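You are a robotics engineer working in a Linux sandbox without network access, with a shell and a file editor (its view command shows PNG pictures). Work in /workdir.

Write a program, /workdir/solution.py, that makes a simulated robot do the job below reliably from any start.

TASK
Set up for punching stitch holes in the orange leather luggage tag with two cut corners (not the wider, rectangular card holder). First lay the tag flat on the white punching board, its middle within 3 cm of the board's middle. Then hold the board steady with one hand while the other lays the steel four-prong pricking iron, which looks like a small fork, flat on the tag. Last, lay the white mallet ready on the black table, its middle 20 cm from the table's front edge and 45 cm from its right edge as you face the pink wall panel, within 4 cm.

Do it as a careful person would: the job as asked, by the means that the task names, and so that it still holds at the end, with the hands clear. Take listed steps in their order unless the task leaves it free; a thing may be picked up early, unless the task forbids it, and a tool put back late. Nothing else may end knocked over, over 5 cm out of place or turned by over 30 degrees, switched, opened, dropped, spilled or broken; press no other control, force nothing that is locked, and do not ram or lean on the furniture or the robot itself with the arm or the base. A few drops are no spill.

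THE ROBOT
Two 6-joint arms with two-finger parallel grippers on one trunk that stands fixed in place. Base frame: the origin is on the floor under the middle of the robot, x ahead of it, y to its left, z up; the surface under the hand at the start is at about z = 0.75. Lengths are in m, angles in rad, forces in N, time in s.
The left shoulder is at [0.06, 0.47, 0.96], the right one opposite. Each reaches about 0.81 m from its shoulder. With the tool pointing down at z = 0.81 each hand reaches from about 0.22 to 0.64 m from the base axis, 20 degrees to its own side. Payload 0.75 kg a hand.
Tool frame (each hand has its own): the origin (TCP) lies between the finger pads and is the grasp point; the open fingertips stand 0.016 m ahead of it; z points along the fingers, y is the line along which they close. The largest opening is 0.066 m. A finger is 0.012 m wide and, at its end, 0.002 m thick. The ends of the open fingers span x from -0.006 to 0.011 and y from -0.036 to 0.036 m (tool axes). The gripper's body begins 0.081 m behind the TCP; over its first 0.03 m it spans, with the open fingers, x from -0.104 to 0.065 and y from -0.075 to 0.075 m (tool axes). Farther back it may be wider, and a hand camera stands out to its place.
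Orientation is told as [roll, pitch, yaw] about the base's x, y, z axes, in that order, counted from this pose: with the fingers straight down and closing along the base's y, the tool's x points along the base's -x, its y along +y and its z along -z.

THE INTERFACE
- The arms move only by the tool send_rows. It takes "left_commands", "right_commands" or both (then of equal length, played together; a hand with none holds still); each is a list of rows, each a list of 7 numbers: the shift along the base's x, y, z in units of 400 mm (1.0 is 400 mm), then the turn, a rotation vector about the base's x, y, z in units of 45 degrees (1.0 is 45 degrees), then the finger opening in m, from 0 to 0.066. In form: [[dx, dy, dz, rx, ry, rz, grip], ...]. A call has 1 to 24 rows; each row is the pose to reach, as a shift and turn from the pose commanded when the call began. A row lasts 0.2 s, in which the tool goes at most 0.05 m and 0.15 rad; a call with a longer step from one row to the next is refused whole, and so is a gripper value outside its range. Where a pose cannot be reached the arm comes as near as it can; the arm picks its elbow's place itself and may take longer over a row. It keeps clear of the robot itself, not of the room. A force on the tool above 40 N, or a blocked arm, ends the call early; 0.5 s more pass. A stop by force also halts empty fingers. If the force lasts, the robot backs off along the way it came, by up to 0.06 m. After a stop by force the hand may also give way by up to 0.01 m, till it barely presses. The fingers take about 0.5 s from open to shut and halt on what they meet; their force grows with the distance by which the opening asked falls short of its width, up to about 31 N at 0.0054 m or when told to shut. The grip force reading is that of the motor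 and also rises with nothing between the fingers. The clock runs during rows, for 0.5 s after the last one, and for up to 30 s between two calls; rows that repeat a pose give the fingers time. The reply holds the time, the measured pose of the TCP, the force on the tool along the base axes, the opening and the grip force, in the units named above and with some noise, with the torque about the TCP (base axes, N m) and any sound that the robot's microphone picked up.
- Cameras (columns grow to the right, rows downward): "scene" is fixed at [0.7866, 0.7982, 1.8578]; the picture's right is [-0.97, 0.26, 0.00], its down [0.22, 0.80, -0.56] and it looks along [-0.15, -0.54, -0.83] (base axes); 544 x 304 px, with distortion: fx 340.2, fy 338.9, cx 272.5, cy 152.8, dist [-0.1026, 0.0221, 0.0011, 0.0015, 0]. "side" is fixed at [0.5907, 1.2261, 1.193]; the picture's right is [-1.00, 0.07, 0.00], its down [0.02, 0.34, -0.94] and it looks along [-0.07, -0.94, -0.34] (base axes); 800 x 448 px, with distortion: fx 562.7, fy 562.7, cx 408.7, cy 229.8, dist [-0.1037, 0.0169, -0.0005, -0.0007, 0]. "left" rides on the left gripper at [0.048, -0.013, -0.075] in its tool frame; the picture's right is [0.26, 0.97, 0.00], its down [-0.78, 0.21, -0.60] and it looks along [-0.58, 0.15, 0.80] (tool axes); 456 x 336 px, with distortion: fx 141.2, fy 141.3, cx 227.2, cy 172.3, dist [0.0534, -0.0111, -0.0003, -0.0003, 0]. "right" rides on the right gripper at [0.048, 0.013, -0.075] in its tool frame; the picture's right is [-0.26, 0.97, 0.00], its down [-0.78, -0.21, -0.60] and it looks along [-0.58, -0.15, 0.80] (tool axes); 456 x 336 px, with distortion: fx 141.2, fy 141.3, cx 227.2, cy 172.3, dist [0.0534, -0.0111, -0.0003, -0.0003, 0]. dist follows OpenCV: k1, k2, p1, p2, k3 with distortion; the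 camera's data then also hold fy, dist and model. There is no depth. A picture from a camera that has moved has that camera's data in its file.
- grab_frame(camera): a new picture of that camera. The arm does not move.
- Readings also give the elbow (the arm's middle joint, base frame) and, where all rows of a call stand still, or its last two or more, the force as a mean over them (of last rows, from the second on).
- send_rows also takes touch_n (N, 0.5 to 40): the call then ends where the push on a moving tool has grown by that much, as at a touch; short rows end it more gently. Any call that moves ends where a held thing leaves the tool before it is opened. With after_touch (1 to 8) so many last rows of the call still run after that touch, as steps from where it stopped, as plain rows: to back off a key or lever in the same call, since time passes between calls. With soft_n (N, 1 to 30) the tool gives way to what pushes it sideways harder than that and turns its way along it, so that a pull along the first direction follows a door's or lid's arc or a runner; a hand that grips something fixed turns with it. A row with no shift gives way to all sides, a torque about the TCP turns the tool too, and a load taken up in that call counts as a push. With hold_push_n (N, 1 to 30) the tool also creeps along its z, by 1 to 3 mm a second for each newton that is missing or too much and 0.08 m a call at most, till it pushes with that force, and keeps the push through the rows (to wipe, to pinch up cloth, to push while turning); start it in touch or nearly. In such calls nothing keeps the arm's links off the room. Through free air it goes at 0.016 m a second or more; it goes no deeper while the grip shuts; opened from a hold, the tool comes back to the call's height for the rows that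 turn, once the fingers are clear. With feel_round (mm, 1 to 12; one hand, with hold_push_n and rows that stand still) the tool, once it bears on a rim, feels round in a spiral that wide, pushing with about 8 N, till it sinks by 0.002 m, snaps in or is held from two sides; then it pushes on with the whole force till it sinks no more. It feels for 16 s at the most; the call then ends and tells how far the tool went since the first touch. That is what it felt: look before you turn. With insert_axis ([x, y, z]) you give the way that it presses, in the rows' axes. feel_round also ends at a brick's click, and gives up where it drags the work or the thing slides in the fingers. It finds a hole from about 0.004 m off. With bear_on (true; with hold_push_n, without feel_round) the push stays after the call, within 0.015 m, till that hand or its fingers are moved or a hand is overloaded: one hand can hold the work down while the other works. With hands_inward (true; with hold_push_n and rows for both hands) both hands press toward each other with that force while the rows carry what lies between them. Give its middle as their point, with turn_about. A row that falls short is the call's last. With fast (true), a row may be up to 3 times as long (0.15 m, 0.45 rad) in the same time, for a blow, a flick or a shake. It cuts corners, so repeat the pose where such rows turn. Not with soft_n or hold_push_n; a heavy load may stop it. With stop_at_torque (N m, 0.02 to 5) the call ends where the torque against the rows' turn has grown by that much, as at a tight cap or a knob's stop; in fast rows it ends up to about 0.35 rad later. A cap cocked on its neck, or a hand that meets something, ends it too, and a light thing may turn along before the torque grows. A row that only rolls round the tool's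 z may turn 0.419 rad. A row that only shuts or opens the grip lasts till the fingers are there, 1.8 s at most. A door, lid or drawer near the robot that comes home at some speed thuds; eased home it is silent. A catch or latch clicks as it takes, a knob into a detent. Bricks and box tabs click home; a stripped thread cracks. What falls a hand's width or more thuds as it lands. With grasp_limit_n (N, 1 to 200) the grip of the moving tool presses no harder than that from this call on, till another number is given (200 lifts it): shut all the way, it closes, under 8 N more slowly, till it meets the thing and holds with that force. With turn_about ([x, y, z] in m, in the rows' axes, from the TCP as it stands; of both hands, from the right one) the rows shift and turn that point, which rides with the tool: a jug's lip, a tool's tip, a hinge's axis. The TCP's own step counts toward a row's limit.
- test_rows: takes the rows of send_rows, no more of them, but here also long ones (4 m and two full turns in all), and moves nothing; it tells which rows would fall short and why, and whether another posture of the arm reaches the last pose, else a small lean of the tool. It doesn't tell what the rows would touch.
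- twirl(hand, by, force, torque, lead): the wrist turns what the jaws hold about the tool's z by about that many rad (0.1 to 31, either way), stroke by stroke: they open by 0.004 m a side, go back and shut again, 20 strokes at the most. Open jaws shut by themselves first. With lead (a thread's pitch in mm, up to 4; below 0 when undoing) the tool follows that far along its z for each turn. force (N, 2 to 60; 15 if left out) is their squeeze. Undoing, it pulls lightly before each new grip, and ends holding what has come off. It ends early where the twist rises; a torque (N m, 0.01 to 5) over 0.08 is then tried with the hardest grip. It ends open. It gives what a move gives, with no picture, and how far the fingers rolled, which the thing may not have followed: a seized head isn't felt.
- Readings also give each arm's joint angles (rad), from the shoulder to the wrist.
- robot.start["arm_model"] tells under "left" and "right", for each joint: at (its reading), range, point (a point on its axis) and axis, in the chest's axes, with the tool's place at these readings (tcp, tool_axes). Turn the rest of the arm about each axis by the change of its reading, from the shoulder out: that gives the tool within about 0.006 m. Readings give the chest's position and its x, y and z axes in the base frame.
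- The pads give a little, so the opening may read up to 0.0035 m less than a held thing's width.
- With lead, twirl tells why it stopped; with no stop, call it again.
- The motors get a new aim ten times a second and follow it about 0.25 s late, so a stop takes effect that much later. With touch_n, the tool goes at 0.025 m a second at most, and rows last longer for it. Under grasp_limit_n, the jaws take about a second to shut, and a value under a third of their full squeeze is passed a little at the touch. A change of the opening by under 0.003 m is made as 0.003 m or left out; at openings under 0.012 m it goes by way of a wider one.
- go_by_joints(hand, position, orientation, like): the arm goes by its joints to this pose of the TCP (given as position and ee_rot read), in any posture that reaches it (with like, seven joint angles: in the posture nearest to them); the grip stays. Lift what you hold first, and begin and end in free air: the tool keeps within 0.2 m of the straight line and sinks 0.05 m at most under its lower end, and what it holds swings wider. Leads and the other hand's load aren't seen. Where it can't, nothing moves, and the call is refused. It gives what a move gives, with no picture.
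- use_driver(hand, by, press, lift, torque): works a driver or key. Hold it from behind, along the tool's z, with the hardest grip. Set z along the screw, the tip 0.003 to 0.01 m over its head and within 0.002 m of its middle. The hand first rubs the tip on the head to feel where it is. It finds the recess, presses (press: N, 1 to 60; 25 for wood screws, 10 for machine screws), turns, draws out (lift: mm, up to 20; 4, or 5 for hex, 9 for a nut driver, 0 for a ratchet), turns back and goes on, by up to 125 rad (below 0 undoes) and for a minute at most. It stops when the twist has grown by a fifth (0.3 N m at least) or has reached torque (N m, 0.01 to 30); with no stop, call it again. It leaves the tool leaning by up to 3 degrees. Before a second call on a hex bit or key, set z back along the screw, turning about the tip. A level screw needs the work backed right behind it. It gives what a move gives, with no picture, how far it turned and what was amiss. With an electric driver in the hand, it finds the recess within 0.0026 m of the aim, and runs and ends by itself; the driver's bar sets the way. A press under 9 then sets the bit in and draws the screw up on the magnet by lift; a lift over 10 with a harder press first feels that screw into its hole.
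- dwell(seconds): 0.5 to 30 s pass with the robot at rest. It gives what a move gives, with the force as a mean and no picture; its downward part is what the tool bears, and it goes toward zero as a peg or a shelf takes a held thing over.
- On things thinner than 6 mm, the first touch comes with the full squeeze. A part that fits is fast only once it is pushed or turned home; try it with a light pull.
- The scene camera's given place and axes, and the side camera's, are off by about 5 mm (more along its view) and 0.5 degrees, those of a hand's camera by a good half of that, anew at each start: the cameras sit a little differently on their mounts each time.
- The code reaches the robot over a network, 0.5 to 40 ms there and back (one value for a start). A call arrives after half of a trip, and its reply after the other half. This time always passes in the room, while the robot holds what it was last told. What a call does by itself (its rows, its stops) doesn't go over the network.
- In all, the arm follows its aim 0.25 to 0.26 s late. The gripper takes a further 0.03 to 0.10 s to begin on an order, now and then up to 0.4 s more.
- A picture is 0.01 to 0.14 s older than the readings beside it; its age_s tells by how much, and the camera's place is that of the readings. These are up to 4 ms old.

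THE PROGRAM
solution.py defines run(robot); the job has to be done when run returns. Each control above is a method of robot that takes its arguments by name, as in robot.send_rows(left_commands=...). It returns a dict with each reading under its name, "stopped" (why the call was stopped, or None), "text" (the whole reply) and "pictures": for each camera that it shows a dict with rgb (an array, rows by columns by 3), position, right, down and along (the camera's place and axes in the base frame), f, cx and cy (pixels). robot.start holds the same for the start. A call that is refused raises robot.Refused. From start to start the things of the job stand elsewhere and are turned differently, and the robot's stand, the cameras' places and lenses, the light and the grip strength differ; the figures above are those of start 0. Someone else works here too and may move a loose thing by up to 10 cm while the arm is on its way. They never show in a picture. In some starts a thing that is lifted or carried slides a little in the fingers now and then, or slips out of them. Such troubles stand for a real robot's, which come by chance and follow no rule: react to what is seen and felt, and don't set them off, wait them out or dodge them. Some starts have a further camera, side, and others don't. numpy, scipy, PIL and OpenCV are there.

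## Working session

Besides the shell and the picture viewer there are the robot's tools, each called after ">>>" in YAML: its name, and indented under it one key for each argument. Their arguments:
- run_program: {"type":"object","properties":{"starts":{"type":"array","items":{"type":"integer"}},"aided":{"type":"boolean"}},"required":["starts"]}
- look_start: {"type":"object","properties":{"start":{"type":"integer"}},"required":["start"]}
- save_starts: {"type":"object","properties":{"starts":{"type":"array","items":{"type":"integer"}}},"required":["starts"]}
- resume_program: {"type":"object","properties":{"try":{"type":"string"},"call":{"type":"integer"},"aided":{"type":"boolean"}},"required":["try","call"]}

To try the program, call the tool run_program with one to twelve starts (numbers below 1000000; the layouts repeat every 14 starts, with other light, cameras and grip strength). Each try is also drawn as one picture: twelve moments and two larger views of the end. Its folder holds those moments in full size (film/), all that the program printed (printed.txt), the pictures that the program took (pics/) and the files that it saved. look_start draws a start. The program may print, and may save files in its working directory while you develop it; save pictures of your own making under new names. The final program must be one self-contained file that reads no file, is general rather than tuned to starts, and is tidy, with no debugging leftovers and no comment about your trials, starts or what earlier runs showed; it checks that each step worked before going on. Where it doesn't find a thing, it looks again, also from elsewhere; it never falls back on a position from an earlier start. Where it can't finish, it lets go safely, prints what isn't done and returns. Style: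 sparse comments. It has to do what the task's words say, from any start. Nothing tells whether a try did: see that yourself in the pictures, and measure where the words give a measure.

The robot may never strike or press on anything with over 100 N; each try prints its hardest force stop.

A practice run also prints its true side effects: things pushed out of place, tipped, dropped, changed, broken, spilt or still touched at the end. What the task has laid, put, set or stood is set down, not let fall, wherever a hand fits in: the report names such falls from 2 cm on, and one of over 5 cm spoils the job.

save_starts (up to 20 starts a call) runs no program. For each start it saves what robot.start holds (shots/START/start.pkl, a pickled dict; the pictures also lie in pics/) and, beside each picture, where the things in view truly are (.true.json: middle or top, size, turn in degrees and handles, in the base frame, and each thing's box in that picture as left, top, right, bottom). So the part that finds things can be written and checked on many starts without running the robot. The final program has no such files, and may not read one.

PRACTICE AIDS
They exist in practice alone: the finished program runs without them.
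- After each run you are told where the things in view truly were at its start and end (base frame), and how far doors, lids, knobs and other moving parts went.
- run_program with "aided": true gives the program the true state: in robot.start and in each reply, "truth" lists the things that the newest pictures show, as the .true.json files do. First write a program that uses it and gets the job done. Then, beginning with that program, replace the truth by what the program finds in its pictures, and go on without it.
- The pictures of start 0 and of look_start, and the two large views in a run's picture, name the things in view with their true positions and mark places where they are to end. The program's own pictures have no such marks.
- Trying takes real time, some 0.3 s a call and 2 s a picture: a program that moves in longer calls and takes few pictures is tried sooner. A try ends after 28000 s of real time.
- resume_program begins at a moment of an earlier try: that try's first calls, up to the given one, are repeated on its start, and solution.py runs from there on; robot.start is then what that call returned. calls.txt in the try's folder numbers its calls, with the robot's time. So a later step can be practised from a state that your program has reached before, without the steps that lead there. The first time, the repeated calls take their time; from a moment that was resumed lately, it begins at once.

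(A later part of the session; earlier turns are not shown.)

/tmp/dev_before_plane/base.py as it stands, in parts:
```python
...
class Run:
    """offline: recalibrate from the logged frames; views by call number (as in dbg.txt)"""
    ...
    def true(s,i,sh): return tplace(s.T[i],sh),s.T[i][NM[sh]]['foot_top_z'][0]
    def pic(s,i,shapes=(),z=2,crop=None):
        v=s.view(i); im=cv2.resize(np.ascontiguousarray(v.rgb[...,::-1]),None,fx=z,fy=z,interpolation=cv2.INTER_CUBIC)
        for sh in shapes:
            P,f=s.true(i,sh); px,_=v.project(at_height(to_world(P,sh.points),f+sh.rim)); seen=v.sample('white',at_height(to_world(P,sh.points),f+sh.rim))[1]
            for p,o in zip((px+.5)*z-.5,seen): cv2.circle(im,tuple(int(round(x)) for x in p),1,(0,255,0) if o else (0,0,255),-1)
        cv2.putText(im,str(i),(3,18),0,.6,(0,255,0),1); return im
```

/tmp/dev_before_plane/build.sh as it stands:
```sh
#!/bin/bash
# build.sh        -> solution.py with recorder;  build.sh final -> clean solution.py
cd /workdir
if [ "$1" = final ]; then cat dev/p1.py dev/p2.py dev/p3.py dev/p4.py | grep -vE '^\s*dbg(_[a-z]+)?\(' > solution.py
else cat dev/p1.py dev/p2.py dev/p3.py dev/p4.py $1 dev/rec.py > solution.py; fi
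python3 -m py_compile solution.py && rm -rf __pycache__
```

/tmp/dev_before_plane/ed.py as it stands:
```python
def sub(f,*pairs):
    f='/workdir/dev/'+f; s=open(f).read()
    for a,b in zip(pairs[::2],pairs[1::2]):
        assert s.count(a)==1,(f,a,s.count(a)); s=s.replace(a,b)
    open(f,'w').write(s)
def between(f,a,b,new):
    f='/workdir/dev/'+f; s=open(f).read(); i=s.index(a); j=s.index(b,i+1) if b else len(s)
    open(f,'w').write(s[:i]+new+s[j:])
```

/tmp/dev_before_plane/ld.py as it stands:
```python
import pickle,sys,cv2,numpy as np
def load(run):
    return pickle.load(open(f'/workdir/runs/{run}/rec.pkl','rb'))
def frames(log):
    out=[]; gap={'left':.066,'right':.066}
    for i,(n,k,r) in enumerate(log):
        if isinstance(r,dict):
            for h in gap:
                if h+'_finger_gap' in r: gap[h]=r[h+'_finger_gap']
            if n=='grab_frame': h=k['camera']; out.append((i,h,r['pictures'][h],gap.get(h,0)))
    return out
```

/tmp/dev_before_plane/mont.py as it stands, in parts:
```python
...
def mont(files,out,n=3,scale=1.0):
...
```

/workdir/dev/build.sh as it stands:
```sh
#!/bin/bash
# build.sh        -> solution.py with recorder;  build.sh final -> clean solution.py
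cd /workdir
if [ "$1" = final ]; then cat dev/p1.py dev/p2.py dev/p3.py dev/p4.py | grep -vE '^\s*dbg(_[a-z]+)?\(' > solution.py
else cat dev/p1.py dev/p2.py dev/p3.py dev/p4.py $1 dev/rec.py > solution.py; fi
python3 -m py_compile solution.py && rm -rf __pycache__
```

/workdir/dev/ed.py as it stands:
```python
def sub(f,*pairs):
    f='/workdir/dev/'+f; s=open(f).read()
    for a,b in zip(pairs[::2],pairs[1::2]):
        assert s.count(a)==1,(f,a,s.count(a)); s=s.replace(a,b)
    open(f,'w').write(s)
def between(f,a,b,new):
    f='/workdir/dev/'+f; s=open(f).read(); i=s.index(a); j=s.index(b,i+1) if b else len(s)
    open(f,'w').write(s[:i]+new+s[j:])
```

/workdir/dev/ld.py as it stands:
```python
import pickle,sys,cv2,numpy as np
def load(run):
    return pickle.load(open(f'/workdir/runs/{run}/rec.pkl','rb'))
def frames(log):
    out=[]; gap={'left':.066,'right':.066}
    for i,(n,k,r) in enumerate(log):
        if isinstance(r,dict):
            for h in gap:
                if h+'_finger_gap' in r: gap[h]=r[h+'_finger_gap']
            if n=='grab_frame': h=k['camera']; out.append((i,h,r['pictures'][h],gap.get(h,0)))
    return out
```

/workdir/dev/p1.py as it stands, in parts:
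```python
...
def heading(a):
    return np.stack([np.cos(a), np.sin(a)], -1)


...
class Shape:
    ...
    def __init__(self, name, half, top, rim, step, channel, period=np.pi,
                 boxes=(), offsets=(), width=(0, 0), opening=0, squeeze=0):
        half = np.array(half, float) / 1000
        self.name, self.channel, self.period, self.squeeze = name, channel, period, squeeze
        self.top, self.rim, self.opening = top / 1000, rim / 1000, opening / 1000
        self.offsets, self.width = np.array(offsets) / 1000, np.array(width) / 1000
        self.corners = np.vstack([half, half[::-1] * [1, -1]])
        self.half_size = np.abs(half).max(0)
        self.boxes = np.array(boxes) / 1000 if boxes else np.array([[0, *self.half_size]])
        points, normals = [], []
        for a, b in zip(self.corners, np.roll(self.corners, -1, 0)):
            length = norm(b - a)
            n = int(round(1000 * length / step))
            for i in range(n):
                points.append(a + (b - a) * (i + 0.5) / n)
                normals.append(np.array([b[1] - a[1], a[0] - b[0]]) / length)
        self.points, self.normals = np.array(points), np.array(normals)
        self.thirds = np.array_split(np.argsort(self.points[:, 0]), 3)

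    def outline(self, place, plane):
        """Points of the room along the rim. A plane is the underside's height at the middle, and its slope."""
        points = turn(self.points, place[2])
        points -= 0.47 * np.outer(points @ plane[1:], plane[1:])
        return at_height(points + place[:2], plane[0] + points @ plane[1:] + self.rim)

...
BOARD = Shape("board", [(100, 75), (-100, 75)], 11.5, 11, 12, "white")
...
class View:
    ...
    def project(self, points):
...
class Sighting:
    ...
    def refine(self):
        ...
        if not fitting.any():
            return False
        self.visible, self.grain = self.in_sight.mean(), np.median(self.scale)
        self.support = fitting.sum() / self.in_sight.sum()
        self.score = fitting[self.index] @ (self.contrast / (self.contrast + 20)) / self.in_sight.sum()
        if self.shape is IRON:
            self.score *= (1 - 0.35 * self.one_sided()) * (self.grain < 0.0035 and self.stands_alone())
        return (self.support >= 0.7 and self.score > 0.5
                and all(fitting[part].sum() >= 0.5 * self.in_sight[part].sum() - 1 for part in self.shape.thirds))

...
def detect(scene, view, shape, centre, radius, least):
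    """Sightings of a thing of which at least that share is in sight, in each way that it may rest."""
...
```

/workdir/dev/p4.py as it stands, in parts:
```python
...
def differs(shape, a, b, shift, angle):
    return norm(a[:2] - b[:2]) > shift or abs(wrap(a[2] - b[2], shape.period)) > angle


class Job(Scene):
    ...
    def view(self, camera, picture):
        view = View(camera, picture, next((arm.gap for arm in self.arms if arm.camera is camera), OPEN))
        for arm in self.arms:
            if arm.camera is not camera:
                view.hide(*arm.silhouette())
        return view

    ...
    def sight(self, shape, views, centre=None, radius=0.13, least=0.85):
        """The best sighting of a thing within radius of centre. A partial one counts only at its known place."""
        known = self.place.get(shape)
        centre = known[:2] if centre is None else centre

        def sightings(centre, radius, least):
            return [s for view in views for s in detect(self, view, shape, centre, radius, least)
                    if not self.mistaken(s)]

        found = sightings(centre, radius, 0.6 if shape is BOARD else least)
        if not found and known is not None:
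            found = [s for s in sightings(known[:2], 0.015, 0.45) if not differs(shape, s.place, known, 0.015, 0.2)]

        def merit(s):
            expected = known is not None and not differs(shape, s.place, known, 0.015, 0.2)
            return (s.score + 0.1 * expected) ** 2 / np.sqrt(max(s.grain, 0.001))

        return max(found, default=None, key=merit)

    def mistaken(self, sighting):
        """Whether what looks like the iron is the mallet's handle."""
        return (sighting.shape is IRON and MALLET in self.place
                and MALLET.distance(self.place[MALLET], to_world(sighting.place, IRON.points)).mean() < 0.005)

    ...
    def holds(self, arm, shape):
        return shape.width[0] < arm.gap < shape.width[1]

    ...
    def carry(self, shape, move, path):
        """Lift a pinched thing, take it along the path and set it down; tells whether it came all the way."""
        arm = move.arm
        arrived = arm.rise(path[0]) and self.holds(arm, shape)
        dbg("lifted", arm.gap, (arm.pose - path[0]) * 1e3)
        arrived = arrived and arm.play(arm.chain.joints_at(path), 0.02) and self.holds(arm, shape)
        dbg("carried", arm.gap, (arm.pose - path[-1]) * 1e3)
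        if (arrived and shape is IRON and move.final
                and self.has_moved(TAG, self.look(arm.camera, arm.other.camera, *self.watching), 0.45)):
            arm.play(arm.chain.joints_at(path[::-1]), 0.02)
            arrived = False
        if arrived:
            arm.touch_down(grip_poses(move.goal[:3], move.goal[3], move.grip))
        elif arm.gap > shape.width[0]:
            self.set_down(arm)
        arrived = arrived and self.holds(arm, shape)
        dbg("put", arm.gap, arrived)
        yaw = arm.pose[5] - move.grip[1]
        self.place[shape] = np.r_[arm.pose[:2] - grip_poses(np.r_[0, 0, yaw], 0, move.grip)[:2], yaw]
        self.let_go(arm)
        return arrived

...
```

View /tmp/m.png

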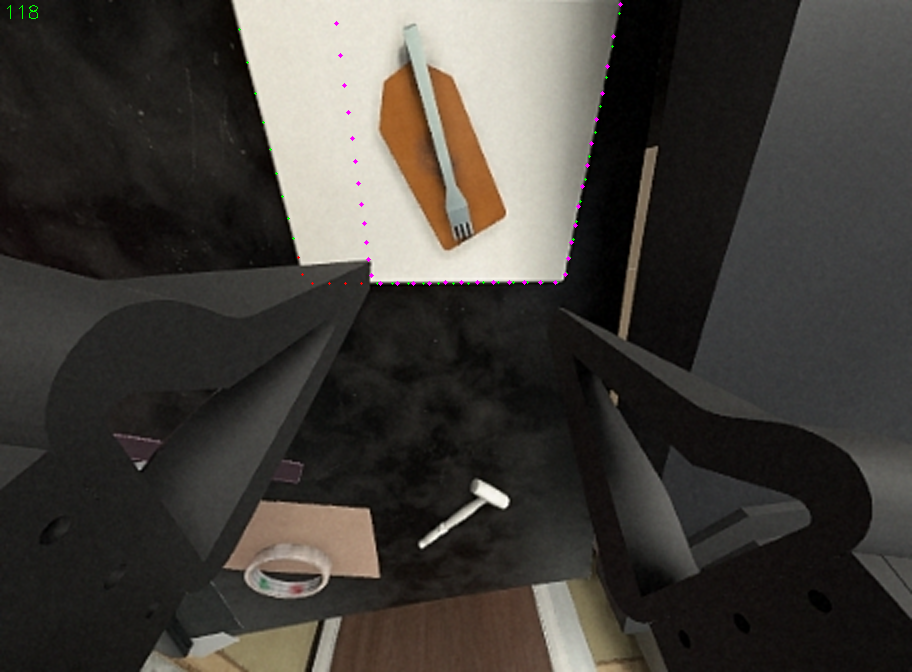

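```bash
cd /workdir/dev && python3 - <<'E'
from ed import sub
sub('p1.py',
"""        self.thirds = np.array_split(np.argsort(self.points[:, 0]), 3)
""",
"""        self.parts = np.array_split(np.argsort(self.points[:, 0]), 3)       # each has to show where it is in sight
        if len(self.corners) == 4:
            self.parts = [np.flatnonzero(self.normals @ side > 0.9) for side in heading(np.arange(4) * np.pi / 2)]
""",
"for part in self.shape.thirds))","for part in self.shape.parts))")
sub('p4.py',
"""        if not found and known is not None:
            found = [s for s in sightings(known[:2], 0.015, 0.45) if not differs(shape, s.place, known, 0.015, 0.2)]
""",
"""        if known is not None and (not found or shape is BOARD):
            found += [s for s in sightings(known[:2], 0.015, 0.45) if not differs(shape, s.place, known, 0.015, 0.2)]
""")
E
cat > t9.py <<'E'
exec(open('/workdir/dev/base.py').read())
import sys
from multiprocessing import Pool
sides=BOARD.parts; thirds=np.array_split(np.argsort(BOARD.points[:,0]),3)
def one(run):
    cv2.setNumThreads(1)
    BOARD.parts=sides
    R=Run(run); J=R.job; out=[]
    for i in R.fr:
        v=R.view(i)
        if not v.camera.chain: continue
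        P,_=R.true(i,BOARD); J.place={BOARD:P.copy()}; J.plane={BOARD:np.array([.75,0,0])}
        row=[]
        for parts in (thirds,sides):
            BOARD.parts=parts
            ss=list(detect(J,v,BOARD,P[:2],.13,.45))
            good=[s for s in ss if not differs(BOARD,s.place,P,.015,.15)]; bad=[s for s in ss if s not in good]
            row+=[len(good)>0,len(bad)]
        out.append((run,i,*row))
    return out
if __name__=='__main__':
    runs=[os.path.basename(d) for d in sorted(glob.glob('/workdir/runs/02[0]_*')+glob.glob('/workdir/runs/01[67]_*'))]
    with Pool(4) as p: res=sum(p.map(one,runs),[])
    A=np.array([r[2:] for r in res],int); print(len(A),'old good,bad / new good,bad',A.sum(0))
    print([r for r in res if r[2]!=r[4] or r[5]])
E
nproc; time OMP_NUM_THREADS=1 timeout 560 python3 t9.py
```

```text
2Traceback (most recent call last):
  File "/workdir/dev/t9.py", line 22, in <module>
    runs=[os.path.basename(d) for d in sorted(glob.glob('/workdir/runs/02[0]_*')+glob.glob('/workdir/runs/01[67]_*'))]
          ^^
NameError: name 'os' is not defined. Did you forget to import 'os'?

real	0m0.354s
user	0m0.308s
sys	0m0.044s
```

```bash
cd /workdir/dev && sed -i 's/^import sys$/import sys,os/; s/Pool(4)/Pool(2)/' t9.py && time OMP_NUM_THREADS=1 timeout 570 python3 t9.py
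```

```text
769 old good,bad / new good,bad [510  19 507  12]
[('016_start56', 124, True, 0, False, 0), ('016_start59', 371, True, 0, True, 1), ('016_start62', 114, True, 0, False, 0), ('016_start66', 356, True, 1, True, 1), ('016_start66', 390, True, 1, True, 1), ('016_start66', 425, True, 1, True, 1), ('016_start66', 526, True, 1, True, 1), ('017_start62', 100, True, 0, False, 0), ('017_start71', 165, True, 0, True, 1), ('017_start71', 169, True, 1, True, 1), ('020_start101', 280, True, 0, True, 1), ('020_start106', 140, True, 0, True, 1), ('020_start106', 143, True, 1, True, 1), ('020_start107', 37, True, 0, True, 2)]
real	0m27.581s
user	0m49.260s
sys	0m0.707s
```

```bash
cd /workdir/dev && cat > t10.py <<'E'
exec(open('/workdir/dev/base.py').read())
L=[('016_start56',124),('016_start59',371),('016_start62',114),('016_start66',356),('016_start66',390),('017_start62',100),('017_start71',165),('017_start71',169),('020_start101',280),('020_start106',140),('020_start106',143),('020_start107',37)]
ims=[];Rs={}
for run,i in L:
    R=Rs.get(run) or Run(run); Rs[run]=R; J=R.job; v=R.view(i); P,_=R.true(i,BOARD); J.place={BOARD:P.copy()}; J.plane={BOARD:np.array([.75,0,0])}
    im=R.pic(i,[BOARD],z=1); t=[]
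    for s in detect(J,v,BOARD,P[:2],.13,.45):
        bad=differs(BOARD,s.place,P,.015,.15)
        t.append('%s sc %.2f su %.2f vi %.2f'%('BAD' if bad else 'ok',s.score,s.support,s.visible))
        if bad:
            for p in v.project(BOARD.outline(s.place,s.plane))[0]: cv2.circle(im,tuple(int(round(x)) for x in p),1,(255,0,255),-1)
    print(run,i,t); ims.append(im)
mont.mont(ims,'/tmp/m.png',4,0.8)
E
python3 t10.py; cat /workdir/runs/0{15,17,20}_*/dbg.txt | grep "spot board" | grep -v NONE | sed 's/.*sup \([0-9.]*\).*/\1/' | sort | uniq -c | tr '\n' ';'
```

```text
016_start56 124 []
016_start59 371 ['ok sc 0.85 su 1.00 vi 0.57', 'BAD sc 0.68 su 0.77 vi 0.60']
016_start62 114 []
016_start66 356 ['ok sc 0.86 su 1.00 vi 1.00', 'BAD sc 0.60 su 0.71 vi 0.53']
016_start66 390 ['ok sc 0.86 su 1.00 vi 0.62', 'BAD sc 0.59 su 0.70 vi 0.47']
017_start62 100 []
017_start71 165 ['ok sc 0.83 su 1.00 vi 0.55', 'BAD sc 0.68 su 0.81 vi 0.47']
017_start71 169 ['ok sc 0.87 su 1.00 vi 0.74', 'BAD sc 0.67 su 0.78 vi 0.47']
020_start101 280 ['ok sc 0.84 su 1.00 vi 0.52', 'BAD sc 0.73 su 0.84 vi 0.53', 'ok sc 0.82 su 1.00 vi 0.48']
020_start106 140 ['ok sc 0.83 su 1.00 vi 0.57', 'BAD sc 0.66 su 0.77 vi 0.60']
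020_start106 143 ['ok sc 0.82 su 1.00 vi 0.52', 'BAD sc 0.69 su 0.82 vi 0.57']
020_start107 37 ['ok sc 0.85 su 1.00 vi 0.66', 'BAD sc 0.58 su 0.71 vi 0.72', 'BAD sc 0.57 su 0.70 vi 0.76']
      1 0.71;      1 0.77;      1 0.97;      1 0.98;     87 1.00;
```

View /tmp/m.png

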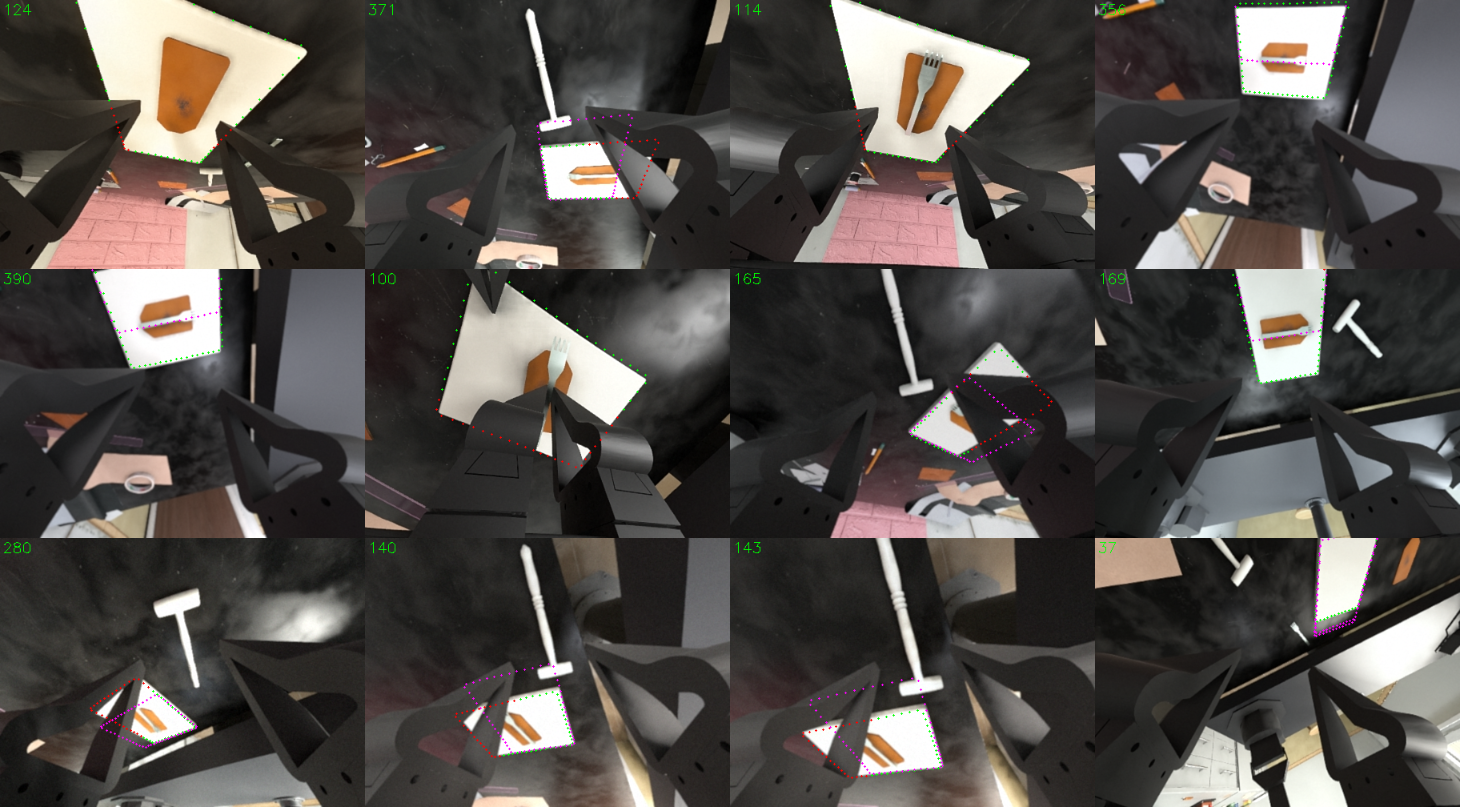

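```bash
cd /workdir/dev && python3 - <<'E'
from ed import sub
sub('p1.py',
"""        self.parts = np.array_split(np.argsort(self.points[:, 0]), 3)       # each has to show where it is in sight
        if len(self.corners) == 4:
            self.parts = [np.flatnonzero(self.normals @ side > 0.9) for side in heading(np.arange(4) * np.pi / 2)]
""",
"""        self.thirds = np.array_split(np.argsort(self.points[:, 0]), 3)
""",
"for part in self.shape.parts))","for part in self.shape.thirds))")
sub('p4.py',
'''        """Whether what looks like the iron is the mallet's handle."""
''',
'''        """Whether a board at a new place lacks part of its edge, or what looks like the iron is the mallet's handle."""
        if sighting.shape is BOARD and BOARD in self.place:
            return sighting.support < 0.86 and differs(BOARD, sighting.place, self.place[BOARD], 0.015, 0.2)
''')
E
grep -E "spot board.*sup 0.7" /workdir/runs/0{15,17,20}_*/dbg.txt
cat > t11.py <<'E'
exec(open('/workdir/dev/base.py').read())
import os
from multiprocessing import Pool
def one(run):
    cv2.setNumThreads(1)
    sup=[]; orig=Job.sight
    def spy(self,shape,views,*a,**k):
        s=orig(self,shape,views,*a,**k); sup.append((views[0].camera.name,None if s is None else round(s.support,2))); return s
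    Job.sight=spy; R=Run(run); Job.sight=orig
    J=R.job; n=good=0; bad=[]
    for i in R.fr:
        v=R.view(i)
        if not v.camera.chain: continue
        P,_=R.true(i,BOARD)
        for off in ([0,0,0],[.04,-.05,0]):
            J.place={BOARD:P+off}; J.plane={BOARD:np.array([.75,0,0])}
            s=J.sight(BOARD,[v]); n+=1
            if s and differs(BOARD,s.place,P,.015,.15): bad.append((i,off[0],round(s.support,2)))
            elif s: good+=1
    return run,[x for x in sup if x[1] is None or x[1]<.95],n,good,bad
if __name__=='__main__':
    runs=[os.path.basename(d) for d in sorted(glob.glob('/workdir/runs/02[0]_*')+glob.glob('/workdir/runs/01[567]_*'))]
    with Pool(2) as p:
        for r in p.map(one,runs): print(*r)
E
time OMP_NUM_THREADS=1 timeout 570 python3 t11.py | sed 's/np.float64//g'
```

```text
/workdir/runs/020_start101/dbg.txt:118 197.4 spot board left [0.285 0.055 1.412] z 0.0 sl 0.00 score 0.61 sup 0.71 vis 0.60 grain 1.6
/workdir/runs/020_start107/dbg.txt:  0   0.0 spot board right [0.326 0.082 3.044] z 0.0 sl 0.00 score 0.68 sup 0.77 vis 0.60 grain 1.8
015_start27 [] 90 46 []
015_start28 [] 64 40 []
015_start29 [('side', None), ('scene', (0.9)), ('side', None)] 82 43 []
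015_start30 [('side', None), ('side', None)] 64 43 []
015_start31 [] 70 43 []
015_start32 [] 64 37 []
015_start33 [('scene', (0.84)), ('scene', (0.84)), ('side', None), ('scene', (0.86)), ('side', None)] 70 38 []
015_start35 [('side', None), ('side', None)] 76 41 []
015_start41 [('scene', (0.9)), ('side', None), ('left', None), ('right', (0.88))] 68 38 []
015_start49 [('side', None), ('side', None)] 96 46 []
016_start56 [] 106 61 []
016_start59 [('scene', (0.88)), ('scene', (0.88))] 138 84 []
016_start62 [] 128 73 []
016_start66 [('scene', None), ('scene', None)] 264 186 []
017_start21 [('scene', None)] 82 50 []
017_start41 [('scene', (0.9)), ('left', None), ('right', (0.94))] 70 41 []
017_start62 [] 78 51 []
017_start66 [('scene', None)] 72 47 []
017_start71 [] 72 42 []
017_start75 [] 66 38 []
020_start100 [] 72 45 []
020_start101 [] 106 64 []
020_start106 [] 66 40 []
020_start107 [('scene', None), ('side', None)] 66 40 []
020_start111 [('scene', None)] 74 36 []
020_start112 [('scene', None)] 78 44 []
real	0m44.661s
user	1m27.443s
sys	0m0.602s
```

```bash
cd /workdir/dev && python3 - <<'E'
from ed import sub
sub('p4.py',
"""        arrived = arrived and self.holds(arm, shape)
""",
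"""        if not self.holds(arm, shape):
            print("The %s slipped out of the fingers." % shape.name)
            arrived = False
""")
E
cd /workdir && dev/build.sh final && awk 'length>120 {print FILENAME": "FNR": "length}' solution.py; grep -c dbg solution.py; diff old/final_v1.py solution.py; cp solution.py old/final_v2.py
```

```text
0
1091,1092c1091,1092
<         if not found and known is not None:
<             found = [s for s in sightings(known[:2], 0.015, 0.45) if not differs(shape, s.place, known, 0.015, 0.2)]
---
>         if known is not None and (not found or shape is BOARD):
>             found += [s for s in sightings(known[:2], 0.015, 0.45) if not differs(shape, s.place, known, 0.015, 0.2)]
1101c1101,1103
<         """Whether what looks like the iron is the mallet's handle."""
---
>         """Whether a board at a new place lacks part of its edge, or what looks like the iron is the mallet's handle."""
>         if sighting.shape is BOARD and BOARD in self.place:
>             return sighting.support < 0.86 and differs(BOARD, sighting.place, self.place[BOARD], 0.015, 0.2)
1321c1323,1325
<         arrived = arrived and self.holds(arm, shape)
---
>         if not self.holds(arm, shape):
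>             print("The %s slipped out of the fingers." % shape.name)
>             arrived = False
```

>>> run_program:
  starts: [200,201,202,203,204,205,206]

```text
start 200: the program ran to its end; ended at 247 s after 153 calls; force stops 0; side effects: none; picture: runs/021_start200/film.png
truly, at the start (base frame, m): leather luggage tag middle [0.403, -0.131, 0.751], turned 0.0 degrees; punching board top [0.37, 0.01, 0.761], turned -90.0 degrees; punching board middle [0.37, 0.01, 0.756], turned 0.0 degrees; four-prong pricking iron middle [0.223, 0.184, 0.752], turned 5.0 degrees; mallet middle [0.295, 0.304, 0.757], turned -173.0 degrees; black work table top [0.61, 0.008, 0.75], turned -90.0 degrees; tape backing scrap middle [0.638, -0.101, 0.75], its own corners [[0.621, -0.1, 0.75], [0.623, -0.108, 0.75], [0.652, -0.103, 0.75], [0.65, -0.096, 0.75]], 100% lying open; clear ruler middle [0.65, 0.212, 0.752], turned 151.0 degrees; pencil middle [0.674, -0.088, 0.754], turned -176.0 degrees; leather card holder middle [0.656, 0.117, 0.751], turned -69.0 degrees; lining cloth middle [0.652, 0.344, 0.756], its own corners [[0.49, 0.526, 0.75], [0.461, 0.37, 0.75], [0.722, 0.162, 0.751], [0.818, 0.365, 0.756]], 100% lying open; metal bowl middle [0.67, -0.368, 0.771], turned -90.0 degrees; thread reel middle [0.735, -0.143, 0.765], turned -115.0 degrees; double-sided tape roll middle [0.591, 0.456, 0.758], turned -90.0 degrees
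truly, at the end (base frame, m): leather luggage tag middle [0.366, 0.015, 0.763], turned 1.0 degrees; punching board top [0.371, 0.011, 0.761], turned -89.0 degrees; punching board middle [0.371, 0.011, 0.756], turned 1.0 degrees; four-prong pricking iron middle [0.37, 0.011, 0.767], turned -177.0 degrees; mallet middle [0.374, -0.152, 0.757], turned 135.0 degrees; black work table top [0.61, 0.008, 0.75], turned -90.0 degrees; double-sided tape roll middle [0.591, 0.456, 0.758], turned -90.0 degrees; lining cloth middle [0.652, 0.344, 0.756], its own corners [[0.49, 0.526, 0.75], [0.461, 0.37, 0.75], [0.722, 0.162, 0.751], [0.818, 0.365, 0.756]], 100% lying open; metal bowl middle [0.67, -0.368, 0.771], turned -90.0 degrees; clear ruler middle [0.65, 0.212, 0.752], turned 151.0 degrees
The tag, the pricking iron and the mallet are laid out.

start 201: the program ran to its end; ended at 322 s after 212 calls; force stops 0; side effects: none; picture: runs/021_start201/film.png
truly, at the start (base frame, m): leather luggage tag middle [0.273, -0.334, 0.751], turned 0.0 degrees; punching board top [0.348, -0.042, 0.761], turned -90.0 degrees; punching board middle [0.348, -0.042, 0.756], turned 0.0 degrees; four-prong pricking iron middle [0.308, 0.107, 0.752], turned 27.0 degrees; mallet middle [0.555, 0.101, 0.757], turned -23.0 degrees; black work table top [0.66, -0.042, 0.75], turned -90.0 degrees; leather card holder middle [0.706, 0.067, 0.751], turned -69.0 degrees; clear ruler middle [0.7, 0.162, 0.752], turned 151.0 degrees
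truly, at the end (base frame, m): leather luggage tag middle [0.348, -0.043, 0.763], turned -29.0 degrees; punching board top [0.35, -0.041, 0.761], turned -89.0 degrees; punching board middle [0.35, -0.041, 0.756], turned 1.0 degrees; four-prong pricking iron middle [0.347, -0.047, 0.767], turned -29.0 degrees; mallet middle [0.418, -0.207, 0.757], turned -15.0 degrees; black work table top [0.66, -0.042, 0.75], turned -90.0 degrees; double-sided tape roll middle [0.641, 0.406, 0.758], turned -90.0 degrees; lining cloth middle [0.702, 0.294, 0.756], its own corners [[0.54, 0.476, 0.75], [0.511, 0.32, 0.75], [0.772, 0.112, 0.751], [0.868, 0.315, 0.756]], 100% lying open; metal bowl middle [0.72, -0.418, 0.771], turned -90.0 degrees
The tag slipped out of the fingers.
The tag slipped out of the fingers.
The tag, the pricking iron and the mallet are laid out.

start 202: the program ran to its end; ended at 258 s after 162 calls; force stops 0; side effects: none; picture: runs/021_start202/film.png
truly, at the start (base frame, m): leather luggage tag middle [0.371, -0.175, 0.751], turned 0.0 degrees; punching board top [0.426, 0.008, 0.761], turned 86.0 degrees; punching board middle [0.426, 0.008, 0.756], turned 176.0 degrees; four-prong pricking iron middle [0.38, 0.17, 0.752], turned 97.0 degrees; mallet middle [0.349, 0.317, 0.757], turned 142.0 degrees; black work table top [0.61, 0.008, 0.75], turned -90.0 degrees; leather card holder middle [0.656, 0.118, 0.751], turned -69.0 degrees; clear ruler middle [0.65, 0.212, 0.752], turned 151.0 degrees; pencil middle [0.674, -0.088, 0.754], turned -176.0 degrees
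truly, at the end (base frame, m): leather luggage tag middle [0.426, 0.009, 0.763], turned -78.0 degrees; punching board top [0.429, 0.01, 0.761], turned 87.0 degrees; punching board middle [0.429, 0.01, 0.756], turned 177.0 degrees; four-prong pricking iron middle [0.422, 0.004, 0.767], turned 101.0 degrees; mallet middle [0.373, -0.15, 0.757], turned 46.0 degrees; black work table top [0.61, 0.008, 0.75], turned -90.0 degrees; double-sided tape roll middle [0.591, 0.456, 0.758], turned -90.0 degrees; lining cloth middle [0.652, 0.344, 0.756], its own corners [[0.49, 0.526, 0.75], [0.461, 0.37, 0.75], [0.722, 0.162, 0.751], [0.817, 0.365, 0.756]], 100% lying open; metal bowl middle [0.67, -0.368, 0.771], turned -90.0 degrees; clear ruler middle [0.65, 0.212, 0.752], turned 151.0 degrees
The tag, the pricking iron and the mallet are laid out.

start 203: the program ran to its end; ended at 431 s after 285 calls; force stops 0; side effects: none; picture: runs/021_start203/film.png
truly, at the start (base frame, m): leather luggage tag middle [0.491, -0.264, 0.751], turned 0.0 degrees; punching board top [0.496, 0.026, 0.761], turned 95.0 degrees; punching board middle [0.496, 0.026, 0.756], turned -175.0 degrees; four-prong pricking iron middle [0.297, 0.057, 0.752], turned -76.0 degrees; mallet middle [0.391, 0.258, 0.757], turned 19.0 degrees; black work table top [0.71, 0.008, 0.75], turned -90.0 degrees; metal bowl middle [0.77, -0.368, 0.771], turned -90.0 degrees; pencil middle [0.774, -0.088, 0.754], turned -176.0 degrees
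truly, at the end (base frame, m): leather luggage tag middle [0.501, 0.031, 0.763], turned -26.0 degrees; punching board top [0.504, 0.03, 0.761], turned 96.0 degrees; punching board middle [0.504, 0.03, 0.756], turned -174.0 degrees; four-prong pricking iron middle [0.491, 0.035, 0.767], turned 153.0 degrees; mallet middle [0.468, -0.151, 0.757], turned 75.0 degrees; black work table top [0.71, 0.008, 0.75], turned -90.0 degrees; double-sided tape roll middle [0.691, 0.456, 0.758], turned -90.0 degrees
The tag slipped out of the fingers.
The tag slipped out of the fingers.
The tag, the pricking iron and the mallet are laid out.

start 204: the program ran to its end; ended at 278 s after 188 calls; force stops 0; side effects: none; picture: runs/021_start204/film.png
truly, at the start (base frame, m): leather luggage tag middle [0.273, -0.149, 0.751], turned 0.0 degrees; punching board top [0.389, 0.015, 0.761], turned 80.0 degrees; punching board middle [0.389, 0.015, 0.756], turned 170.0 degrees; four-prong pricking iron middle [0.468, 0.187, 0.752], turned 67.0 degrees; mallet middle [0.31, 0.241, 0.757], turned -140.0 degrees; black work table top [0.66, 0.008, 0.75], turned -90.0 degrees; pencil middle [0.724, -0.088, 0.754], turned -176.0 degrees; metal bowl middle [0.72, -0.368, 0.771], turned -90.0 degrees
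truly, at the end (base frame, m): leather luggage tag middle [0.389, 0.017, 0.763], turned -69.0 degrees; punching board top [0.394, 0.019, 0.761], turned 81.0 degrees; punching board middle [0.394, 0.019, 0.756], turned 171.0 degrees; four-prong pricking iron middle [0.389, 0.015, 0.767], turned 110.0 degrees; mallet middle [0.419, -0.15, 0.757], turned -164.0 degrees; black work table top [0.66, 0.008, 0.75], turned -90.0 degrees; double-sided tape roll middle [0.641, 0.456, 0.758], turned -90.0 degrees; lining cloth middle [0.702, 0.344, 0.756], its own corners [[0.54, 0.526, 0.75], [0.511, 0.37, 0.75], [0.772, 0.162, 0.751], [0.868, 0.365, 0.756]], 100% lying open; metal bowl middle [0.72, -0.368, 0.771], turned -90.0 degrees
The tag slipped out of the fingers.
The tag, the pricking iron and the mallet are laid out.

start 205: the program ran to its end; ended at 195 s after 129 calls; force stops 0; side effects: none; picture: runs/021_start205/film.png
truly, at the start (base frame, m): leather luggage tag middle [0.308, -0.137, 0.751], turned 0.0 degrees; punching board top [0.358, 0.079, 0.761], turned 82.0 degrees; punching board middle [0.358, 0.079, 0.756], turned 172.0 degrees; four-prong pricking iron middle [0.248, 0.212, 0.752], turned -154.0 degrees; mallet middle [0.494, 0.343, 0.757], turned 24.0 degrees; black work table top [0.61, 0.058, 0.75], turned -90.0 degrees; clear ruler middle [0.65, 0.262, 0.752], turned 151.0 degrees; leather card holder middle [0.656, 0.167, 0.751], turned -69.0 degrees; lining cloth middle [0.652, 0.394, 0.756], its own corners [[0.49, 0.576, 0.75], [0.461, 0.42, 0.75], [0.722, 0.212, 0.751], [0.818, 0.415, 0.756]], 100% lying open; pencil middle [0.674, -0.038, 0.754], turned -176.0 degrees; double-sided tape roll middle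 [0.591, 0.506, 0.758], turned -90.0 degrees
truly, at the end (base frame, m): leather luggage tag middle [0.357, 0.078, 0.763], turned 37.0 degrees; punching board top [0.36, 0.081, 0.761], turned 82.0 degrees; punching board middle [0.36, 0.081, 0.756], turned 172.0 degrees; four-prong pricking iron middle [0.356, 0.077, 0.767], turned -142.0 degrees; mallet middle [0.372, -0.107, 0.757], turned -45.0 degrees; black work table top [0.61, 0.058, 0.75], turned -90.0 degrees; double-sided tape roll middle [0.591, 0.506, 0.758], turned -90.0 degrees; lining cloth middle [0.652, 0.394, 0.756], its own corners [[0.49, 0.576, 0.75], [0.461, 0.42, 0.75], [0.722, 0.212, 0.751], [0.818, 0.415, 0.756]], 100% lying open; metal bowl middle [0.67, -0.318, 0.771], turned -90.0 degrees; clear ruler middle [0.65, 0.261, 0.752], turned 151.0 degrees
The tag, the pricking iron and the mallet are laid out.

start 206: the program ran to its end; ended at 249 s after 159 calls; force stops 0; side effects: none; picture: runs/021_start206/film.png
truly, at the start (base frame, m): leather luggage tag middle [0.316, -0.275, 0.751], turned 0.0 degrees; punching board top [0.334, -0.035, 0.761], turned -94.0 degrees; punching board middle [0.334, -0.035, 0.756], turned -4.0 degrees; four-prong pricking iron middle [0.398, 0.099, 0.752], turned 44.0 degrees; mallet middle [0.277, 0.146, 0.757], turned 122.0 degrees; black work table top [0.61, -0.042, 0.75], turned -90.0 degrees; clear ruler middle [0.65, 0.162, 0.752], turned 151.0 degrees; leather card holder middle [0.656, 0.067, 0.751], turned -69.0 degrees; pencil middle [0.674, -0.138, 0.754], turned -176.0 degrees; lining cloth middle [0.652, 0.294, 0.756], its own corners [[0.49, 0.476, 0.75], [0.461, 0.32, 0.75], [0.722, 0.112, 0.751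], [0.818, 0.315, 0.756]], 100% lying open
truly, at the end (base frame, m): leather luggage tag middle [0.337, -0.033, 0.763], turned -18.0 degrees; punching board top [0.336, -0.031, 0.761], turned -93.0 degrees; punching board middle [0.336, -0.031, 0.756], turned -3.0 degrees; four-prong pricking iron middle [0.334, -0.033, 0.767], turned -18.0 degrees; mallet middle [0.37, -0.201, 0.757], turned -14.0 degrees; black work table top [0.61, -0.042, 0.75], turned -90.0 degrees; double-sided tape roll middle [0.591, 0.406, 0.758], turned -90.0 degrees; lining cloth middle [0.652, 0.294, 0.756], its own corners [[0.49, 0.476, 0.75], [0.461, 0.32, 0.75], [0.722, 0.112, 0.751], [0.818, 0.315, 0.756]], 100% lying open; metal bowl middle [0.67, -0.418, 0.771], turned -90.0 degrees
The tag, the pricking iron and the mallet are laid out.
```

>>> run_program:
  starts: [207,208,209,210,211,212,213]

```text
start 207: the program ran to its end; ended at 222 s after 141 calls; force stops 0; side effects: none; picture: runs/022_start207/film.png
truly, at the start (base frame, m): leather luggage tag middle [0.263, -0.147, 0.751], turned 0.0 degrees; punching board top [0.37, 0.06, 0.761], turned -90.0 degrees; punching board middle [0.37, 0.06, 0.756], turned 0.0 degrees; four-prong pricking iron middle [0.314, 0.183, 0.752], turned 23.0 degrees; mallet middle [0.368, 0.355, 0.757], turned 120.0 degrees; black work table top [0.61, 0.058, 0.75], turned -90.0 degrees; clear ruler middle [0.65, 0.262, 0.752], turned 151.0 degrees; leather card holder middle [0.656, 0.167, 0.751], turned -69.0 degrees; lining cloth middle [0.652, 0.394, 0.756], its own corners [[0.49, 0.576, 0.75], [0.461, 0.42, 0.75], [0.722, 0.212, 0.751], [0.818, 0.415, 0.756]], 100% lying open; double-sided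 tape roll middle [0.591, 0.506, 0.758], turned -90.0 degrees; pencil middle [0.674, -0.038, 0.754], turned -176.0 degrees
truly, at the end (base frame, m): leather luggage tag middle [0.367, 0.057, 0.763], turned -88.0 degrees; punching board top [0.372, 0.062, 0.761], turned -89.0 degrees; punching board middle [0.372, 0.062, 0.756], turned 1.0 degrees; four-prong pricking iron middle [0.367, 0.057, 0.767], turned 91.0 degrees; mallet middle [0.374, -0.105, 0.757], turned -45.0 degrees; black work table top [0.61, 0.058, 0.75], turned -90.0 degrees; double-sided tape roll middle [0.591, 0.506, 0.758], turned -90.0 degrees; lining cloth middle [0.652, 0.394, 0.756], its own corners [[0.49, 0.576, 0.75], [0.461, 0.42, 0.75], [0.722, 0.212, 0.751], [0.818, 0.415, 0.756]], 100% lying open; metal bowl middle [0.67, -0.318, 0.771], turned -90.0 degrees; clear ruler middle [0.65, 0.262, 0.752], turned 151.0 degrees
The tag, the pricking iron and the mallet are laid out.

start 208: the program ran to its end; ended at 264 s after 175 calls; force stops 0; side effects: none; picture: runs/022_start208/film.png
truly, at the start (base frame, m): leather luggage tag middle [0.38, -0.192, 0.751], turned 0.0 degrees; punching board top [0.42, 0.01, 0.761], turned -90.0 degrees; punching board middle [0.42, 0.01, 0.756], turned 0.0 degrees; four-prong pricking iron middle [0.393, 0.16, 0.752], turned 111.0 degrees; mallet middle [0.378, 0.428, 0.757], turned 106.0 degrees; black work table top [0.66, 0.008, 0.75], turned -90.0 degrees
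truly, at the end (base frame, m): leather luggage tag middle [0.421, 0.011, 0.763], turned 1.0 degrees; punching board top [0.423, 0.01, 0.761], turned -89.0 degrees; punching board middle [0.423, 0.01, 0.756], turned 1.0 degrees; four-prong pricking iron middle [0.413, 0.007, 0.767], turned -1.0 degrees; mallet middle [0.427, -0.144, 0.757], turned 45.0 degrees; black work table top [0.66, 0.008, 0.75], turned -90.0 degrees; double-sided tape roll middle [0.641, 0.456, 0.758], turned -90.0 degrees; lining cloth middle [0.702, 0.344, 0.756], its own corners [[0.54, 0.526, 0.75], [0.511, 0.37, 0.75], [0.772, 0.162, 0.751], [0.868, 0.365, 0.756]], 100% lying open; metal bowl middle [0.72, -0.368, 0.771], turned -90.0 degrees
The tag, the pricking iron and the mallet are laid out.

start 209: the program ran to its end; ended at 261 s after 161 calls; force stops 0; side effects: none; picture: runs/022_start209/film.png
truly, at the start (base frame, m): leather luggage tag middle [0.339, -0.217, 0.751], turned 0.0 degrees; punching board top [0.276, 0.036, 0.761], turned -172.0 degrees; punching board middle [0.276, 0.036, 0.756], turned -82.0 degrees; four-prong pricking iron middle [0.24, 0.323, 0.752], turned 85.0 degrees; mallet middle [0.37, 0.235, 0.757], turned 97.0 degrees; black work table top [0.56, 0.008, 0.75], turned -90.0 degrees; clear ruler middle [0.6, 0.212, 0.752], turned 151.0 degrees; leather card holder middle [0.606, 0.117, 0.751], turned -69.0 degrees; tape backing scrap middle [0.588, -0.101, 0.75], its own corners [[0.571, -0.099, 0.75], [0.573, -0.108, 0.75], [0.602, -0.103, 0.75], [0.6, -0.096, 0.75]], 100% lying open; lining cloth middle [0.602, 0.344, 0.756], its own corners [[0.44, 0.526, 0.75], [0.411, 0.37, 0.75], [0.672, 0.162, 0.751],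 [0.768, 0.365, 0.756]], 100% lying open; pencil middle [0.624, -0.088, 0.754], turned -176.0 degrees; metal bowl middle [0.62, -0.368, 0.771], turned -90.0 degrees; double-sided tape roll middle [0.541, 0.456, 0.758], turned -90.0 degrees; thread reel middle [0.685, -0.143, 0.765], turned -115.0 degrees
truly, at the end (base frame, m): leather luggage tag middle [0.283, 0.039, 0.763], turned 83.0 degrees; punching board top [0.277, 0.039, 0.761], turned -172.0 degrees; punching board middle [0.277, 0.039, 0.756], turned -82.0 degrees; four-prong pricking iron middle [0.28, 0.034, 0.767], turned 82.0 degrees; mallet middle [0.324, -0.155, 0.757], turned -61.0 degrees; black work table top [0.56, 0.008, 0.75], turned -90.0 degrees; double-sided tape roll middle [0.541, 0.456, 0.758], turned -90.0 degrees; lining cloth middle [0.602, 0.344, 0.756], its own corners [[0.44, 0.526, 0.75], [0.411, 0.37, 0.75], [0.672, 0.162, 0.751], [0.768, 0.365, 0.756]], 100% lying open; metal bowl middle [0.62, -0.368, 0.771], turned -90.0 degrees; clear ruler middle [0.6, 0.212, 0.752], turned 151.0 degrees
The tag, the pricking iron and the mallet are laid out.

start 210: the program ran to its end; ended at 240 s after 152 calls; force stops 0; side effects: none; picture: runs/022_start210/film.png
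truly, at the start (base frame, m): leather luggage tag middle [0.329, -0.167, 0.751], turned 0.0 degrees; punching board top [0.416, 0.014, 0.761], turned 96.0 degrees; punching board middle [0.416, 0.014, 0.756], turned -174.0 degrees; four-prong pricking iron middle [0.373, 0.188, 0.752], turned -24.0 degrees; mallet middle [0.59, 0.178, 0.757], turned 31.0 degrees; black work table top [0.71, 0.008, 0.75], turned -90.0 degrees; clear ruler middle [0.75, 0.212, 0.752], turned 151.0 degrees; leather card holder middle [0.756, 0.117, 0.751], turned -69.0 degrees
truly, at the end (base frame, m): leather luggage tag middle [0.414, 0.019, 0.763], turned 6.0 degrees; punching board top [0.418, 0.016, 0.761], turned 96.0 degrees; punching board middle [0.418, 0.016, 0.756], turned -174.0 degrees; four-prong pricking iron middle [0.412, 0.017, 0.767], turned -174.0 degrees; mallet middle [0.47, -0.148, 0.757], turned -46.0 degrees; black work table top [0.71, 0.008, 0.75], turned -90.0 degrees; double-sided tape roll middle [0.691, 0.456, 0.758], turned -90.0 degrees
The tag, the pricking iron and the mallet are laid out.

start 211: the program ran to its end; ended at 271 s after 177 calls; force stops 0; side effects: none; picture: runs/022_start211/film.png
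truly, at the start (base frame, m): leather luggage tag middle [0.284, -0.183, 0.751], turned 0.0 degrees; punching board top [0.417, 0.012, 0.761], turned 85.0 degrees; punching board middle [0.417, 0.012, 0.756], turned 175.0 degrees; four-prong pricking iron middle [0.377, 0.138, 0.752], turned 2.0 degrees; mallet middle [0.261, 0.245, 0.757], turned 168.0 degrees; black work table top [0.61, 0.008, 0.75], turned -90.0 degrees; pencil middle [0.674, -0.088, 0.754], turned -176.0 degrees; metal bowl middle [0.67, -0.368, 0.771], turned -90.0 degrees; leather card holder middle [0.656, 0.117, 0.751], turned -69.0 degrees; clear ruler middle [0.65, 0.212, 0.752], turned 151.0 degrees; thread reel middle [0.735, -0.143, 0.765], turned -115.0 degrees
truly, at the end (base frame, m): leather luggage tag middle [0.418, 0.012, 0.763], turned -94.0 degrees; punching board top [0.42, 0.014, 0.761], turned 86.0 degrees; punching board middle [0.42, 0.014, 0.756], turned 176.0 degrees; four-prong pricking iron middle [0.414, 0.013, 0.767], turned 86.0 degrees; mallet middle [0.371, -0.153, 0.757], turned -150.0 degrees; black work table top [0.61, 0.008, 0.75], turned -90.0 degrees; double-sided tape roll middle [0.591, 0.456, 0.758], turned -90.0 degrees; lining cloth middle [0.652, 0.344, 0.756], its own corners [[0.49, 0.526, 0.75], [0.461, 0.37, 0.75], [0.722, 0.162, 0.751], [0.818, 0.365, 0.756]], 100% lying open; metal bowl middle [0.67, -0.368, 0.771], turned -90.0 degrees; clear ruler middle [0.65, 0.212, 0.752], turned 151.0 degrees
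The tag slipped out of the fingers.
The tag, the pricking iron and the mallet are laid out.

start 212: the program ran to its end; ended at 253 s after 169 calls; force stops 0; side effects: none; picture: runs/022_start212/film.png
truly, at the start (base frame, m): leather luggage tag middle [0.386, -0.234, 0.751], turned 0.0 degrees; punching board top [0.453, -0.025, 0.761], turned 92.0 degrees; punching board middle [0.453, -0.025, 0.756], turned -178.0 degrees; four-prong pricking iron middle [0.367, 0.098, 0.752], turned -19.0 degrees; mallet middle [0.372, 0.253, 0.757], turned 170.0 degrees; black work table top [0.66, -0.042, 0.75], turned -90.0 degrees; metal bowl middle [0.72, -0.418, 0.771], turned -90.0 degrees; pencil middle [0.724, -0.138, 0.754], turned -176.0 degrees; thread reel middle [0.785, -0.193, 0.765], turned -115.0 degrees; long leather sliver middle [0.859, -0.298, 0.751], its own corners [[0.824, -0.321, 0.751], [0.828, -0.327, 0.751], [0.867, -0.301, 0.752], [0.89, -0.269, 0.752]], 100% lying open
truly, at the end (base frame, m): leather luggage tag middle [0.453, -0.021, 0.763], turned -74.0 degrees; punching board top [0.457, -0.022, 0.761], turned 92.0 degrees; punching board middle [0.457, -0.022, 0.756], turned -178.0 degrees; four-prong pricking iron middle [0.447, -0.026, 0.767], turned -74.0 degrees; mallet middle [0.418, -0.196, 0.757], turned 75.0 degrees; black work table top [0.66, -0.042, 0.75], turned -90.0 degrees; double-sided tape roll middle [0.641, 0.406, 0.758], turned -90.0 degrees; lining cloth middle [0.702, 0.294, 0.756], its own corners [[0.54, 0.476, 0.75], [0.511, 0.32, 0.75], [0.772, 0.112, 0.751], [0.868, 0.315, 0.756]], 100% lying open; metal bowl middle [0.72, -0.418, 0.771], turned -90.0 degrees
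The tag, the pricking iron and the mallet are laid out.

start 213: the program ran to its end; ended at 273 s after 167 calls; force stops 0; side effects: none; picture: runs/022_start213/film.png
truly, at the start (base frame, m): leather luggage tag middle [0.291, -0.188, 0.751], turned 0.0 degrees; punching board top [0.312, 0.074, 0.761], turned -100.0 degrees; punching board middle [0.312, 0.074, 0.756], turned -10.0 degrees; four-prong pricking iron middle [0.306, 0.254, 0.752], turned -45.0 degrees; mallet middle [0.36, 0.458, 0.757], turned 40.0 degrees; black work table top [0.61, 0.058, 0.75], turned -90.0 degrees; clear ruler middle [0.65, 0.262, 0.752], turned 151.0 degrees; lining cloth middle [0.652, 0.394, 0.756], its own corners [[0.49, 0.576, 0.75], [0.461, 0.42, 0.75], [0.722, 0.212, 0.751], [0.818, 0.415, 0.756]], 100% lying open; leather card holder middle [0.656, 0.167, 0.751], turned -69.0 degrees; double-sided tape roll middle [0.591, 0.506, 0.758], turned -90.0 degrees; pencil middle [0.674, -0.038, 0.754], turned -176.0 degrees
truly, at the end (base frame, m): leather luggage tag middle [0.312, 0.075, 0.763], turned -69.0 degrees; punching board top [0.314, 0.077, 0.761], turned -99.0 degrees; punching board middle [0.314, 0.077, 0.756], turned -9.0 degrees; four-prong pricking iron middle [0.312, 0.071, 0.767], turned -81.0 degrees; mallet middle [0.377, -0.103, 0.757], turned 135.0 degrees; black work table top [0.61, 0.058, 0.75], turned -90.0 degrees; double-sided tape roll middle [0.591, 0.506, 0.758], turned -90.0 degrees; lining cloth middle [0.652, 0.394, 0.756], its own corners [[0.49, 0.576, 0.75], [0.461, 0.42, 0.75], [0.722, 0.212, 0.751], [0.818, 0.415, 0.756]], 100% lying open; clear ruler middle [0.65, 0.262, 0.752], turned 151.0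 degrees; metal bowl middle [0.67, -0.318, 0.771], turned -90.0 degrees
The tag, the pricking iron and the mallet are laid out.
```

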